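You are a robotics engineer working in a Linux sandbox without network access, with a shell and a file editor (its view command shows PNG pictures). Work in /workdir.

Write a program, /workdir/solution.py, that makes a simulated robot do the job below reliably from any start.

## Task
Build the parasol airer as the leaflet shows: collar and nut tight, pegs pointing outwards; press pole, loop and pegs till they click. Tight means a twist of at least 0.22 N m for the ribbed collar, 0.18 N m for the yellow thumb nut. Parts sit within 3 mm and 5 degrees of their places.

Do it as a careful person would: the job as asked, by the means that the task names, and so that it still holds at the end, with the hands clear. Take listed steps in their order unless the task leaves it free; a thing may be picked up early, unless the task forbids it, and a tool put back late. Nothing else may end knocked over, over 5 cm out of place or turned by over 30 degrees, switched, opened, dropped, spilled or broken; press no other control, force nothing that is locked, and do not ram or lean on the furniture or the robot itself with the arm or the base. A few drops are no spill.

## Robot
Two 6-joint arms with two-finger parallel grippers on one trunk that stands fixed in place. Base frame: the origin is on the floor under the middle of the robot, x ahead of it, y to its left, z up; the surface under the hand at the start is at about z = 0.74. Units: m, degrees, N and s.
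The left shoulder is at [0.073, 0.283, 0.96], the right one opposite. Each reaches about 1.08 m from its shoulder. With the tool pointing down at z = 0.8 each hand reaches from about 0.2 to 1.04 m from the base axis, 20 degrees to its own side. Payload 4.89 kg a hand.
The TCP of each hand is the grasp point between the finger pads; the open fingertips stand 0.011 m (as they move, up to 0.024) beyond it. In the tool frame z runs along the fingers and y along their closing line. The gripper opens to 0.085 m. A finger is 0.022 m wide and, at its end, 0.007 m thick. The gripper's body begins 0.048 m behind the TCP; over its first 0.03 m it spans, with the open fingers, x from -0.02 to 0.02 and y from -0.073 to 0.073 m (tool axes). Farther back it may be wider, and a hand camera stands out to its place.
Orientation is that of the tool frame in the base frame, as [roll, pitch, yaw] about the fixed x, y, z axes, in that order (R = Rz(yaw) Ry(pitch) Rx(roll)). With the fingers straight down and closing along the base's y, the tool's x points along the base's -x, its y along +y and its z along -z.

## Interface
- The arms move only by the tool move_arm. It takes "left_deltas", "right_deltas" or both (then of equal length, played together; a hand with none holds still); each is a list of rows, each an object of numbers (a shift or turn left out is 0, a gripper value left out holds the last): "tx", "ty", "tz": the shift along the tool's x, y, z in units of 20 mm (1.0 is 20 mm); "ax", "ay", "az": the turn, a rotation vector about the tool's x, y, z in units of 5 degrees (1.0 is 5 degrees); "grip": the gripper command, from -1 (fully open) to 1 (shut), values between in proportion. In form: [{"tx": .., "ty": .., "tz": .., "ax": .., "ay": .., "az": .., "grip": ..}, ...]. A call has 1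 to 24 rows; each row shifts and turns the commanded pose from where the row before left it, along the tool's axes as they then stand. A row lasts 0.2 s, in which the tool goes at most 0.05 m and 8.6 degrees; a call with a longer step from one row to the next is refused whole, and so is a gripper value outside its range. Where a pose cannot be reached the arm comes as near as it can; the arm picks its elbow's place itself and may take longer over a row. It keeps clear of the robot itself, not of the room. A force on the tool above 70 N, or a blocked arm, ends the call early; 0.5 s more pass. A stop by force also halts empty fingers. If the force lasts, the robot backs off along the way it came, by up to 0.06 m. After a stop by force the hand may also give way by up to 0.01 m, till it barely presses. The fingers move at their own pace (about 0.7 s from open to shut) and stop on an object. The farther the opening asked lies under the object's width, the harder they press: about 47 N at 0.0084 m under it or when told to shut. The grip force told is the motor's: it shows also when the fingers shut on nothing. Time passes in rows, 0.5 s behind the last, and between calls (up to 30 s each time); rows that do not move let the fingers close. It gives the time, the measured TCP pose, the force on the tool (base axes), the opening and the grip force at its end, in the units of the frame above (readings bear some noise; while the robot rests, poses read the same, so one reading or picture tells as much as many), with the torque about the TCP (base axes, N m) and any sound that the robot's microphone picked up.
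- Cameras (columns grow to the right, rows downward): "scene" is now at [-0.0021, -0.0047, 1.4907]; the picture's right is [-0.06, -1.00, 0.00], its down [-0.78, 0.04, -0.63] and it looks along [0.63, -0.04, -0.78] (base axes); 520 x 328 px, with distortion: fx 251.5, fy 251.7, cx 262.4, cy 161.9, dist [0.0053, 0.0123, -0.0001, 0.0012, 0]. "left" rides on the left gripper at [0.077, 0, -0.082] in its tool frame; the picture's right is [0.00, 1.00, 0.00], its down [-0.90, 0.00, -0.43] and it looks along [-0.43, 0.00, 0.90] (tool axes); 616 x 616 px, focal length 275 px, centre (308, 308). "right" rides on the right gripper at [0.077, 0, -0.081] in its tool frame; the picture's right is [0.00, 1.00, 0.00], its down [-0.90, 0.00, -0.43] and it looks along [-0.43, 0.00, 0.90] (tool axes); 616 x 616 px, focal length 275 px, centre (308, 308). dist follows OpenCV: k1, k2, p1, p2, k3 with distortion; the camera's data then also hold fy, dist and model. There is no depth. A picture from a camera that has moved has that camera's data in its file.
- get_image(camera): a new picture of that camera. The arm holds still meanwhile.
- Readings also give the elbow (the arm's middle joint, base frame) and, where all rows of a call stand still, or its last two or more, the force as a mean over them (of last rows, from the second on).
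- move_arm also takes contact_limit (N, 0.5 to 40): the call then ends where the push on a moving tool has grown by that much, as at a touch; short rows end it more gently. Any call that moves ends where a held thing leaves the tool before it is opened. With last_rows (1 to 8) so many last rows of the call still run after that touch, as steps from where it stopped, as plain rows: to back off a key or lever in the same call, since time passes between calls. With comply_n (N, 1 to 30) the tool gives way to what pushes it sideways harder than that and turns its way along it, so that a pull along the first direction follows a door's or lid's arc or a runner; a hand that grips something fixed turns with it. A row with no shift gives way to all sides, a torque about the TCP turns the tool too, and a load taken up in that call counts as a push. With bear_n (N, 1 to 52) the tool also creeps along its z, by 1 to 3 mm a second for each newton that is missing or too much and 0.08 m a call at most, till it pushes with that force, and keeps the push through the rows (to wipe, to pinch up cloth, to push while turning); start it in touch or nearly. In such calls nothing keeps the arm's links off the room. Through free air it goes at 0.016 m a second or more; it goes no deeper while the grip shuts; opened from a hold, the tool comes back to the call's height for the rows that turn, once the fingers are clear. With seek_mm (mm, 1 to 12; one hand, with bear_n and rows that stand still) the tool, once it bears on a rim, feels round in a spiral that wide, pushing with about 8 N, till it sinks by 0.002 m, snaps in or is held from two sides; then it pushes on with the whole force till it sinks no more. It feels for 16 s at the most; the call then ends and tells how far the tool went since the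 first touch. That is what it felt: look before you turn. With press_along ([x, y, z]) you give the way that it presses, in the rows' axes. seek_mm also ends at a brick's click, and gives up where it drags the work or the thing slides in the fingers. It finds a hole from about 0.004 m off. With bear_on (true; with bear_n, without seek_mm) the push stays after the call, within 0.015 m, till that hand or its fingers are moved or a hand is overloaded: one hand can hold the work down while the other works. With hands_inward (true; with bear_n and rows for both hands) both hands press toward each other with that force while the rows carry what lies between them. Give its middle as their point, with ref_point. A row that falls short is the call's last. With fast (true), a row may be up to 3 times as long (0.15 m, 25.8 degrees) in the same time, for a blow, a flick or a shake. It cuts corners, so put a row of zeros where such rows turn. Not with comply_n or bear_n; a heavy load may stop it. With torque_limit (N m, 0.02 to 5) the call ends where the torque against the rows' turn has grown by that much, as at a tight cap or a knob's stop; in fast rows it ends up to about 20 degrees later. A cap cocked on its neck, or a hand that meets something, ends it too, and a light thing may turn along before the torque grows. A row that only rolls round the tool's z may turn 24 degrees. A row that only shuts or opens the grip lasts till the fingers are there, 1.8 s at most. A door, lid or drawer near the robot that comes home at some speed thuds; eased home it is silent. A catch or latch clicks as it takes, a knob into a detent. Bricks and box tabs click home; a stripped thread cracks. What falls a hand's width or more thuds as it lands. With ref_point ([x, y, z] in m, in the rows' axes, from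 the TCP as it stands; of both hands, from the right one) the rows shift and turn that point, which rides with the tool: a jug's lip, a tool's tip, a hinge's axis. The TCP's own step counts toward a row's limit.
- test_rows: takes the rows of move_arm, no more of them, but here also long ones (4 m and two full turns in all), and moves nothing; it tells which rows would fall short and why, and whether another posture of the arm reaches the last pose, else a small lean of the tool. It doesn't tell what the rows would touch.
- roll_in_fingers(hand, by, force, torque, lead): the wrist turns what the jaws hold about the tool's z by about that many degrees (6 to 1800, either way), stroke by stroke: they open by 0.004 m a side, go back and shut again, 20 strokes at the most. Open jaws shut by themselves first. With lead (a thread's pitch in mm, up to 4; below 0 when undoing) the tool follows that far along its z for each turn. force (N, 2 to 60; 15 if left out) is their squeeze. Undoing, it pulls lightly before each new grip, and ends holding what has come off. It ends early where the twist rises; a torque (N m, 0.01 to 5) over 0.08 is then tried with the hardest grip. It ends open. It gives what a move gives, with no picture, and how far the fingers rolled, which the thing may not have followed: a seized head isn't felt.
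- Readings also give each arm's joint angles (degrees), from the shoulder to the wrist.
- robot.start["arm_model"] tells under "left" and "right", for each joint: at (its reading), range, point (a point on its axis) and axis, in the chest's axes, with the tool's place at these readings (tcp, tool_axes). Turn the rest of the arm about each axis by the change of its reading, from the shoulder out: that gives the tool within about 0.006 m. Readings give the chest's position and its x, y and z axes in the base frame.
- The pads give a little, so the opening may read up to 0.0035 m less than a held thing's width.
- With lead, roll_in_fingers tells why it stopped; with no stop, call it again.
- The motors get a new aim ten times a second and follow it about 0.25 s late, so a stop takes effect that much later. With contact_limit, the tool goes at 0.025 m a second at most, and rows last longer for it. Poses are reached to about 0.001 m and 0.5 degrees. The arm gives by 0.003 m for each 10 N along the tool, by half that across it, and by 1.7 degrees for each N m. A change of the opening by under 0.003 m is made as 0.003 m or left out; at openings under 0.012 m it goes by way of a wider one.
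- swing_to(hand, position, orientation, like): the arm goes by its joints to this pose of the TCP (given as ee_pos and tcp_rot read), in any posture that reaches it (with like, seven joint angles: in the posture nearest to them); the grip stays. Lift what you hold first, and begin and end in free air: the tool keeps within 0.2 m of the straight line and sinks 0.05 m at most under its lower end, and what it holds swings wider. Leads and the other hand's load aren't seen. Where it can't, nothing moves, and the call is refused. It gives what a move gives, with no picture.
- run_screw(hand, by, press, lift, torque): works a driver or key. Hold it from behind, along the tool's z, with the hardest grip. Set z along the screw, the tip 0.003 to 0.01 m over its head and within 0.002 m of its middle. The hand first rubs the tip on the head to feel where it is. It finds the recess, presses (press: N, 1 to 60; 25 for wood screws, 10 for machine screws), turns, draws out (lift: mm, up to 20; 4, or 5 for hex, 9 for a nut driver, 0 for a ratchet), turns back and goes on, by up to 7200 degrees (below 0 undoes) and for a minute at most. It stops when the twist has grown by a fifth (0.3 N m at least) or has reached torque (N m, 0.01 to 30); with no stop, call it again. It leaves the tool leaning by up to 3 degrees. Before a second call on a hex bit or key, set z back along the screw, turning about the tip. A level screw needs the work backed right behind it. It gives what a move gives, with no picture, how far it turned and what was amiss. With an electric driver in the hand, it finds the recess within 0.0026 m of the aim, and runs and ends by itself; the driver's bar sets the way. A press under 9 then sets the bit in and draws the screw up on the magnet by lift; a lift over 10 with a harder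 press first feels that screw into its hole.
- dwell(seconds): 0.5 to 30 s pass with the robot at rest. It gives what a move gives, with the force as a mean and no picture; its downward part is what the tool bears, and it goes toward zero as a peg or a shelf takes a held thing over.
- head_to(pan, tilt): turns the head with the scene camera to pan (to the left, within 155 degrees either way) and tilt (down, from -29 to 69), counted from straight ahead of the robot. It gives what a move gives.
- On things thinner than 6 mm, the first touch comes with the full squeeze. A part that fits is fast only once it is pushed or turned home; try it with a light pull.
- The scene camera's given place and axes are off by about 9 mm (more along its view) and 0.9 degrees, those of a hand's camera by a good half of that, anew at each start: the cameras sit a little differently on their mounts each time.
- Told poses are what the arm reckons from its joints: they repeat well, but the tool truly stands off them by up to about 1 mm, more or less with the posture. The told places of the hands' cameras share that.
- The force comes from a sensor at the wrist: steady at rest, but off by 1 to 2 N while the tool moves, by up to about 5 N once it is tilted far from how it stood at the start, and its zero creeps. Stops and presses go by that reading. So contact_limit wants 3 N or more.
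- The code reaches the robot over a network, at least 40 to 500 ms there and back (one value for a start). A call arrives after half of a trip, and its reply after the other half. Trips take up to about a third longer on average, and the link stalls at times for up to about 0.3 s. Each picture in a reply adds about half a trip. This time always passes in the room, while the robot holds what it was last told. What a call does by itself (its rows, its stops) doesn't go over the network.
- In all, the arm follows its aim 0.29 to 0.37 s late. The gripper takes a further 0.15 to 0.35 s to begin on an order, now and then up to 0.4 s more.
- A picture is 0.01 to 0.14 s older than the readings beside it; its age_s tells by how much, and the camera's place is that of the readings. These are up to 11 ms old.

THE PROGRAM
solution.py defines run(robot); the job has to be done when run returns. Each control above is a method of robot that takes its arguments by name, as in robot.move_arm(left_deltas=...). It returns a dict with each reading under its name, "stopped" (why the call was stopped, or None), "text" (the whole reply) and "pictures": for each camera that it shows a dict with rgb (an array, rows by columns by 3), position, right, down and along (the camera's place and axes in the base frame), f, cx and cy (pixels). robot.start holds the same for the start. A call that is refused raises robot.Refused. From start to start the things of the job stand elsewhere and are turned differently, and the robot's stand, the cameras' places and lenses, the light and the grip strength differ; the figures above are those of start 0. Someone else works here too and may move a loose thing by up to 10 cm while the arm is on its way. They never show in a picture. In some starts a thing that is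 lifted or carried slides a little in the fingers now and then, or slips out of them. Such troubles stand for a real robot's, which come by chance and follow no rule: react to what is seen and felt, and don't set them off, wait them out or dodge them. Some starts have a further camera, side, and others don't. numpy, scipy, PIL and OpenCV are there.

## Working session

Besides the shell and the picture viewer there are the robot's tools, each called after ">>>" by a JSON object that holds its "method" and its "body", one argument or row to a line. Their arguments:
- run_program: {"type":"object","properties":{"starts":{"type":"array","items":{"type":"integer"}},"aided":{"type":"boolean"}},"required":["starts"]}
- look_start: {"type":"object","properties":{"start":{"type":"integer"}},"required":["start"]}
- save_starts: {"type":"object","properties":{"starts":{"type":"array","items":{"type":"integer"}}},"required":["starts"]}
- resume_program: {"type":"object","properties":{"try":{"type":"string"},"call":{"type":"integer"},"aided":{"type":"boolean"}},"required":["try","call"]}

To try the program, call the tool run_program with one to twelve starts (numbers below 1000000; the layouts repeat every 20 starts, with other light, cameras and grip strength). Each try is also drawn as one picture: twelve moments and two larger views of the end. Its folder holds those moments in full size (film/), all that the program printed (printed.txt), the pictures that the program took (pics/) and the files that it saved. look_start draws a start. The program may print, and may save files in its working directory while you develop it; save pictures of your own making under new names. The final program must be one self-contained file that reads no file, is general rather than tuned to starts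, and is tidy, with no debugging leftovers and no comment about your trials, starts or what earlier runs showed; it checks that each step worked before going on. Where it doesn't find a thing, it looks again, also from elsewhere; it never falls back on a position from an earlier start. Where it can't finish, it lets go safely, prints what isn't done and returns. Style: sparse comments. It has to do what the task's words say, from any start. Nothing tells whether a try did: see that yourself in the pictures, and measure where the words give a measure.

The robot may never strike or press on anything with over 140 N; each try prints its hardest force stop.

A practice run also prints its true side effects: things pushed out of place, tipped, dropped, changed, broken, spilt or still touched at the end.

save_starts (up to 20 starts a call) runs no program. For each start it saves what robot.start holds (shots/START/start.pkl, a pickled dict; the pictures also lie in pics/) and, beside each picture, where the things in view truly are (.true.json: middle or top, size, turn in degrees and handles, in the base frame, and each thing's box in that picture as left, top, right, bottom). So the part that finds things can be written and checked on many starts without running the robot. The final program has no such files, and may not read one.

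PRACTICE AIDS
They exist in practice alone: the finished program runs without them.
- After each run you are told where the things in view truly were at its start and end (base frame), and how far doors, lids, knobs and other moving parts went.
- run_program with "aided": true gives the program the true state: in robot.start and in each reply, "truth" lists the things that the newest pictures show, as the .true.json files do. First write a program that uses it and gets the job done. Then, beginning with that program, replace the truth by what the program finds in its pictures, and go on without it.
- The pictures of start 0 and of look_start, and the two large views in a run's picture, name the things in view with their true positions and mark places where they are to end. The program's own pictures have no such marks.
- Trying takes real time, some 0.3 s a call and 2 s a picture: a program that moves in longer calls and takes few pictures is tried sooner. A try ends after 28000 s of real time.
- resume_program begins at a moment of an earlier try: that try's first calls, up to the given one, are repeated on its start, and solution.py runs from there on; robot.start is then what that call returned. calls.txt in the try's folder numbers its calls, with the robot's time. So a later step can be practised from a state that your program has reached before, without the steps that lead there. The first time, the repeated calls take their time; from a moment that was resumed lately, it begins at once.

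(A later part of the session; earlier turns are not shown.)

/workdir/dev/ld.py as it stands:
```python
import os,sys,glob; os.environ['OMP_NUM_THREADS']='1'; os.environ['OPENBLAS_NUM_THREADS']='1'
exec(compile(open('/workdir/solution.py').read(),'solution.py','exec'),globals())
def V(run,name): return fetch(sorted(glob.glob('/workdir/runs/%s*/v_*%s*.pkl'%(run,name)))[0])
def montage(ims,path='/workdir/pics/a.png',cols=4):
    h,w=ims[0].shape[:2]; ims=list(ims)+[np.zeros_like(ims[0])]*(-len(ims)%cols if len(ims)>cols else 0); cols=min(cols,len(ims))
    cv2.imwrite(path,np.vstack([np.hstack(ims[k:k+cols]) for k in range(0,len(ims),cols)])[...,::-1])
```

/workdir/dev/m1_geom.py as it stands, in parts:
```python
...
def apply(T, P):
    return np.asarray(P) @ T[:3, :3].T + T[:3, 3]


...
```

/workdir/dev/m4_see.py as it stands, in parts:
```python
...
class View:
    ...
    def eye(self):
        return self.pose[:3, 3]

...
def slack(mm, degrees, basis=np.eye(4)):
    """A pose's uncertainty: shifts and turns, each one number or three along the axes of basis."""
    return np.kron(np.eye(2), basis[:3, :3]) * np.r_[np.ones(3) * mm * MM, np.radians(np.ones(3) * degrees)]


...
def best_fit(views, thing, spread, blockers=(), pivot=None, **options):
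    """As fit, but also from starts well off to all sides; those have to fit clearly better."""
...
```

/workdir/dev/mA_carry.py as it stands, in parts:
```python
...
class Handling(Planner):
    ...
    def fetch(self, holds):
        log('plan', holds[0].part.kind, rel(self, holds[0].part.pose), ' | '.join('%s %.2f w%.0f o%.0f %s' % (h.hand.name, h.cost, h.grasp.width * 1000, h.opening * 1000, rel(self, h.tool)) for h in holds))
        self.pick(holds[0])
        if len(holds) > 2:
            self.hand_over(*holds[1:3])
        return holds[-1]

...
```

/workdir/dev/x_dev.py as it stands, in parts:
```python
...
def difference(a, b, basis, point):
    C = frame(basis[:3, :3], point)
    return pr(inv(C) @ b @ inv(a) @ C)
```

View /workdir/pics/a.png

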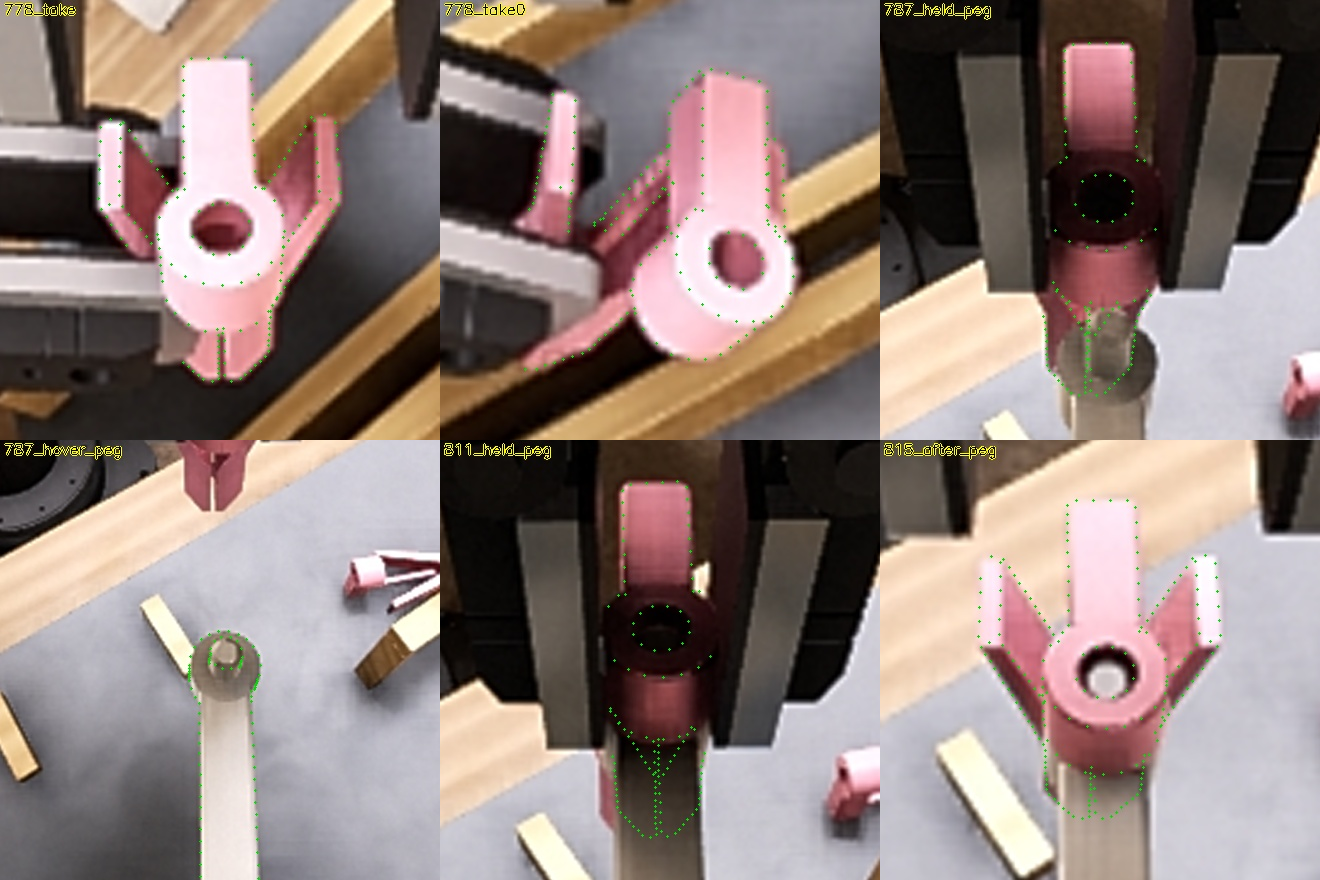

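```bash
cd /workdir/dev; cat > t_tip.py <<'E'
from ld import *
import time
for run in sys.argv[1:]:
  for f in sorted(glob.glob('/workdir/runs/%s*/v_*hover_peg*.pkl'%run)):
    v0,grp,things,poses,loads=fetch(f); v1_,_,_,_,_=fetch(f.replace('hover_peg','held_peg'))
    host=[t for t in things if t is grp[0]][0] if grp else None
    others=[t for t in things if t is not host]; mark=apply(host.pose,(0.108,0,0.012)); out=[]
    for sp,kw in ((slack((1.5,1.5,.5),(.2,.2,2.5)),{}),(slack((4,4,.5),(.2,.2,3)),dict(searches=3))):
        t0=time.process_time(); s=best_fit([v0,v1_],host,sp,others,mark,near=.035,**kw)
        out.append('%s %.2f/%.0f %.1fs'%(difference(host.pose,s.pose,np.eye(4),mark),s.support,s.seen,time.process_time()-t0))
    print(f.split('/')[-2],f.split('/')[-1][2:6],' | '.join(out))
E
python3 t_tip.py 028_start44 028_start41
```

```text
028_start44 1203 (-0.0 -0.0 0.0) (0.0 -0.0 0.1) 0.45/92 0.1s | (-0.0 -0.0 0.0) (0.0 -0.0 0.1) 0.44/93 0.1s
028_start44 1268 (-0.0 -0.0 -0.0) (0.0 0.0 0.1) 0.51/120 0.1s | (-0.0 -0.0 -0.0) (0.0 0.0 0.2) 0.51/120 0.1s
028_start44 529_ (0.1 0.0 0.0) (0.0 -0.0 0.2) 0.67/118 0.1s | (0.1 -0.1 0.1) (0.0 0.0 0.1) 0.69/134 0.1s
028_start44 569_ (0.2 -0.2 0.0) (-0.0 0.0 -0.1) 0.67/114 0.1s | (0.4 -0.3 -0.1) (-0.0 0.0 -0.1) 0.69/128 0.1s
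028_start44 611_ (0.3 0.1 0.0) (-0.0 -0.0 0.1) 0.60/118 0.1s | (0.4 0.1 0.0) (-0.0 -0.0 0.2) 0.60/118 0.1s
028_start44 653_ (0.0 -0.0 -0.0) (0.0 -0.0 -0.1) 0.34/116 0.1s | (9.5 -3.9 0.0) (-0.0 0.0 0.9) 0.63/116 0.1s
028_start44 727_ (0.0 0.0 0.0) (0.0 0.0 -0.0) 0.68/113 0.1s | (0.0 0.0 0.0) (0.0 0.0 0.0) 0.68/113 0.1s
028_start44 787_ (0.1 -0.0 -0.0) (0.0 -0.0 -0.1) 0.64/115 0.1s | (0.1 0.0 -0.1) (0.0 -0.0 -0.1) 0.67/129 0.1s
028_start41 446_ (0.0 0.1 0.0) (-0.0 0.0 0.1) 0.68/118 0.1s | (0.0 0.1 0.0) (-0.0 0.0 0.1) 0.68/118 0.1s
028_start41 466_ (-0.0 -0.2 0.0) (-0.0 0.0 -0.1) 0.65/119 0.1s | (-0.1 -0.3 -0.0) (0.0 0.0 -0.1) 0.68/135 0.1s
028_start41 510_ (0.1 0.0 0.0) (-0.0 0.0 -0.3) 0.45/111 0.1s | (0.1 0.1 0.0) (-0.0 0.0 -0.3) 0.45/111 0.1s
028_start41 545_ (0.1 -0.1 -0.0) (0.0 -0.0 -0.0) 0.61/117 0.1s | (0.1 -0.0 -0.2) (0.0 0.0 -0.1) 0.63/127 0.1s
028_start41 626_ (0.0 -0.1 0.0) (-0.0 0.0 -0.1) 0.68/118 0.1s | (0.0 -0.1 0.1) (-0.0 0.0 -0.1) 0.71/134 0.1s
028_start41 672_ (-0.0 0.0 0.0) (-0.0 -0.0 -0.0) 0.49/96 0.1s | (-0.0 0.0 0.0) (-0.0 -0.0 -0.1) 0.50/96 0.1s
028_start41 731_ (-0.0 -0.0 0.0) (0.0 -0.0 -0.1) 0.46/73 0.1s | (-0.0 -0.1 0.0) (0.0 -0.0 -0.1) 0.46/73 0.1s
```

```bash
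cd /workdir; for r in 023_start29 024_start30 024_start32 028_start41 028_start44 028_start53 028_start42; do echo $r; grep -E -A12 '^held (nut|collar)' runs/$r/log.txt | grep -E '^(held|height|goal)' | uniq | sed -E 's/\([^)]*\) \([^)]*\) //' | tr '\n' ';' | cut -c1-420; echo; grep -E '^tight|rolled' runs/$r/log.txt | sed -E 's/.*rolled: ([-0-9.]*).*/\1/' | tr '\n' ';' | cut -c1-200; echo; done; n=$(grep -n -m1 '^held nut' runs/028_start42/log.txt | cut -d: -f1); grep -n 'nut' runs/028_start42/log.txt | head -8 | cut -c1-100
```

```text
023_start29
held collar 0.42 163;goal 0.55 146;height 6.4 (-0.7 0.0);held nut 0.59 105;goal 0.52 126;height 23.3 (-0.3 -0.3);height 15.2 (-0.4 -0.4);height 5.5 (-0.6 -0.8);

1040.0;38.0;tight True 2.7;860.0;900.0;381.0;tight True 0.0;

024_start30
held collar 0.46 163;goal 0.59 145;height 7.5 (-0.5 0.0);held nut 0.58 109;goal 0.57 169;height 6.4 (0.1 -0.7);

880.0;181.0;tight True 1.6;1060.0;720.0;314.0;tight True 0.0;

024_start32
held collar 0.44 164;goal 0.63 143;height 22.4 (0.1 0.3);height 15.5 (-0.6 -0.2);height 7.7 (-2.1 -1.2);held nut 0.60 113;goal 0.62 130;height 25.1 (0.0 0.2);height 18.4 (-0.1 0.0);height 6.6 (-0.8 -0.3);

1050.0;23.0;tight True 1.8;880.0;720.0;541.0;tight True 0.0;

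028_start41
held collar 0.45 165;goal 0.58 117;height 6.1 (0.1 0.0);held nut 0.64 113;goal 0.60 139;height 6.6 (-1.2 -0.3);

1060.0;9.0;tight True 0.2;860.0;900.0;361.0;tight True 0.0;

028_start44
held collar 0.46 163;goal 0.56 91;height 7.6 (-0.6 0.2);held nut 0.66 103;goal 0.61 137;height 6.1 (-0.8 0.1);

890.0;182.0;tight True 1.6;1070.0;900.0;181.0;tight True 0.0;

028_start53
held collar 0.43 171;goal 0.57 152;height 6.1 (-0.4 -0.4);held nut 0.61 107;goal 0.62 183;height 6.0 (-0.0 -0.3);

880.0;181.0;tight True 0.2;1060.0;900.0;181.0;tight True 0.0;

028_start42
held collar 0.41 165;goal 0.51 115;height 6.1 (0.0 0.5);held nut 0.56 101;goal 0.50 133;height 24.4 (-0.2 0.1);height 11.4 (-0.3 -0.0);

880.0;190.0;tight True 0.1;1050.0;900.0;181.0;tight True 4.0;0.0;0.0;tight True 4.0;0.0;0.0;tight True 4.0;0.0;0.0;tight True 4.0;0.0;0.0;tight True 4.0;0.0;0.0;tight True 4.0;0.0;0.0;tight True 4.0;0

355:again nut (-165.7 -365.8 -0.0) (0.0 -0.0 -2.9) 0.45 -> 0.43 seen 546 moved 0.6
381:plan nut (-165.7 -365.8 -0.0) (0.0 -0.0 -2.9) right 0.29 w32 o48 (-165.7 -365.8 26.1) (180.0 0.0
384:pre nut (-0.9 -0.6 -0.0) (-0.1 -0.1 -0.5) 0.49 111
390:held nut (0.6 -0.0 0.6) (0.1 0.2 -0.1) 0.56 101
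403:after nut (-1.4 -0.0 -2.7) (0.1 -0.4 -0.5) 0.61 107
528:TROUBLE Trouble('the nut is not tight') 
552:TROUBLE Trouble('the nut is not tight') 
576:TROUBLE Trouble('the nut is not tight') 
```

```bash
cd /workdir; grep -h -B1 -A2 'left the tool' runs/02[3-9]*/log.txt | sed -E 's/ M\([^)]*\)//; s/position=.*\] ([LR]) p/\1 p/; s/ J\[.*//' | grep -v '^--' | cut -c1-230 | head -60; grep -h -o 'heard: .*' runs/02[3-9]*/log.txt | sort | uniq -c
```

```text
#193 t452 n1  R p(6.4 178.0 47.1) e(-0.4 -0.1 -0.2) 0.2 F(1 1 1) g10.1/36 
#194 t454 n7 contact_limit=15 R p(6.5 178.1 77.8) e(-0.3 0.0 -1.5) 0.2 F(-0 1 -0) g0.0/30 row 6 (right hand): the held thing left the tool; the commanded pose is now the measured one
#195 t455 swing_to R p(6.4 178.1 77.8) e(-0.4 0.0 -1.5) 0.2 F(0 1 0) g0.0/30 
TROUBLE Trouble('the arm slipped in the fingers') 
#587 t1352 n1  R p(-102.3 246.3 98.7) e(0.3 -0.1 -0.1) 0.4 F(2 3 2) g13.2/39 
#588 t1354 n7 contact_limit=15 R p(-102.0 246.5 120.3) e(0.6 0.1 -10.5) 0.3 F(1 0 2) g0.0/28 row 4 (right hand): the held thing left the tool; the commanded pose is now the measured one
#589 t1355 swing_to R p(-101.9 246.6 120.4) e(0.7 0.2 -10.4) 0.3 F(1 0 1) g0.0/28 
TROUBLE Trouble('the peg slipped in the fingers') 
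#734 t1585 n7 contact_limit=15 L p(-225.4 180.6 57.0) e(-0.2 0.1 -0.4) 0.2 F(-0 0 -0) g13.2/38 
#735 t1589 n19  L p(-54.7 293.5 169.7) e(-3.3 27.9 37.2) 2.7 F(0 0 -1) g0.0/32 heard: thud | row 14 (left hand): the held thing left the tool; the commanded pose is now the measured one
#736 t1590 swing_to L p(-54.6 293.5 169.6) e(-3.2 27.9 37.1) 2.8 F(0 0 -1) g0.0/31 
TROUBLE Trouble('the peg slipped in the fingers') 
#75 t148 n1  R p(-100.8 -345.7 31.5) e(-0.2 0.0 0.7) 0.4 F(-0 0 -0) g58.0/5 
#76 t149 n7 contact_limit=15 R p(-100.7 -345.4 44.6) e(-0.1 0.3 -18.2) 0.3 F(-0 0 -0) g55.9/0 row 3 (right hand): the held thing left the tool; the commanded pose is now the measured one
#77 t150 swing_to R p(-100.7 -345.4 44.7) e(-0.1 0.3 -18.1) 0.4 F(-0 0 -0) g55.9/0 
TROUBLE Trouble('the gasket slipped in the fingers') 
gasket at -5.4
#124 t235 n6  R p(-1.0 0.7 66.8) e(-0.5 0.4 -15.1) 0.1 F(-1 0 -1) g46.1/0 row 4 (right hand): the held thing left the tool; the commanded pose is now the measured one
#125 t236 swing_to R p(-1.0 0.6 66.8) e(-0.5 0.3 -15.1) 0.0 F(-1 0 -1) g46.1/0 
TROUBLE Trouble('the gasket does not lie on the dish') 
gasket at -5.2
#190 t350 n6  R p(-0.4 0.7 67.2) e(0.1 0.2 -14.7) 0.2 F(-0 0 -0) g46.4/0 row 4 (right hand): the held thing left the tool; the commanded pose is now the measured one
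#191 t351 swing_to R p(-0.5 0.6 67.2) e(-0.0 0.1 -14.7) 0.2 F(0 0 -0) g46.4/0 
TROUBLE Trouble('the gasket does not lie on the dish') 
gasket at -5.1
#252 t456 n6  R p(-0.5 1.1 68.0) e(-0.1 0.4 -13.9) 0.2 F(-0 1 -0) g46.4/0 row 4 (right hand): the held thing left the tool; the commanded pose is now the measured one
#253 t457 swing_to R p(-0.5 1.0 67.9) e(-0.1 0.3 -14.0) 0.2 F(-0 1 -1) g46.4/0 
#254 t460 n7  R p(-0.5 0.8 82.2) e(-0.1 0.1 0.3) 0.1 F(-0 1 -1) g46.4/0 
gasket at -5.1
#257 t466 n6  R p(-0.5 1.4 67.9) e(-0.1 0.7 -14.0) 0.1 F(-0 0 -0) g45.6/0 row 4 (right hand): the held thing left the tool; the commanded pose is now the measured one
#258 t467 swing_to R p(-0.5 1.3 67.9) e(-0.1 0.6 -14.0) 0.1 F(-0 1 -1) g45.6/0 
TROUBLE Trouble('the gasket does not lie on the dish') 
gasket at -5.4
#319 t574 n6  R p(0.2 1.2 67.6) e(0.8 0.4 -14.3) 0.1 F(-0 0 -1) g43.5/0 row 4 (right hand): the held thing left the tool; the commanded pose is now the measured one
#320 t575 swing_to R p(0.2 1.1 67.7) e(0.8 0.3 -14.2) 0.1 F(-0 1 -1) g46.7/0 
#321 t577 n7  R p(-0.6 1.2 81.6) e(0.0 0.4 -0.3) 0.3 F(-0 1 -1) g46.7/0 
gasket at -5.1
#324 t583 n6  R p(-0.5 1.0 65.0) e(0.1 0.2 -16.9) 0.2 F(-1 0 -1) g46.1/0 row 3 (right hand): the held thing left the tool; the commanded pose is now the measured one
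#325 t584 swing_to R p(-0.5 1.0 65.1) e(0.1 0.2 -16.8) 0.2 F(-1 0 -1) g46.1/0 
TROUBLE Trouble('the gasket does not lie on the dish') 
gasket at -5.3
#454 t816 n6  R p(0.3 1.3 68.3) e(0.8 0.5 -13.6) 0.1 F(-1 1 -1) g46.4/0 row 4 (right hand): the held thing left the tool; the commanded pose is now the measured one
#455 t817 swing_to R p(0.3 1.4 68.5) e(0.8 0.6 -13.4) 0.2 F(-0 1 -1) g46.4/0 
#456 t820 n7  R p(-0.8 0.6 82.2) e(-0.3 -0.2 0.3) 0.1 F(0 0 -1) g46.4/0 
gasket at -5.3
#459 t826 n6  R p(-0.4 1.4 67.6) e(0.1 0.6 -14.3) 0.4 F(-1 0 -1) g46.1/0 row 4 (right hand): the held thing left the tool; the commanded pose is now the measured one
#460 t827 swing_to R p(-0.4 1.3 67.6) e(0.1 0.5 -14.3) 0.4 F(-0 1 -1) g46.1/0 
TROUBLE Trouble('the gasket does not lie on the dish') 
gasket at -5.3
#521 t934 n6  R p(0.3 1.2 65.4) e(0.4 0.1 -16.5) 0.1 F(-1 1 -1) g46.4/0 row 3 (right hand): the held thing left the tool; the commanded pose is now the measured one
#522 t935 swing_to R p(0.4 1.2 65.6) e(0.5 0.1 -16.3) 0.1 F(-1 0 -1) g46.4/0 
#523 t937 n7  R p(-0.5 1.4 81.4) e(-0.4 0.3 -0.5) 0.0 F(-0 1 -1) g46.4/0 
gasket at -5.1
#526 t943 n6  R p(-0.4 1.6 67.7) e(-0.3 0.5 -14.2) 0.1 F(0 1 -1) g46.4/0 row 4 (right hand): the held thing left the tool; the commanded pose is now the measured one
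#527 t944 swing_to R p(-0.4 1.5 67.6) e(-0.3 0.4 -14.3) 0.1 F(-0 0 -1) g46.4/0 
TROUBLE Trouble('the gasket does not lie on the dish') 
#611 t1086 n1  R p(-100.3 -344.0 31.4) e(-0.2 0.5 0.6) 0.2 F(-1 0 -0) g57.6/4 
#612 t1087 n7 contact_limit=15 R p(-100.4 -344.1 44.8) e(-0.3 0.4 -18.0) 0.2 F(0 0 -1) g56.4/0 row 3 (right hand): the held thing left the tool; the commanded pose is now the measured one
#613 t1088 swing_to R p(-100.4 -344.1 45.0) e(-0.3 0.4 -17.8) 0.2 F(-0 1 -1) g56.4/0 
TROUBLE Trouble('the gasket slipped in the fingers') 
      1 heard: pop
     50 heard: snap
      1 heard: thud
      1 heard: thud | row 11 (left hand): the held thing left the tool; the commanded pose is now the measured one
      1 heard: thud | row 14 (left hand): the held thing left the tool; the commanded pose is now the measured one
      1 heard: thud | row 4 (right hand): the held thing left the tool; the commanded pose is now the measured one
```

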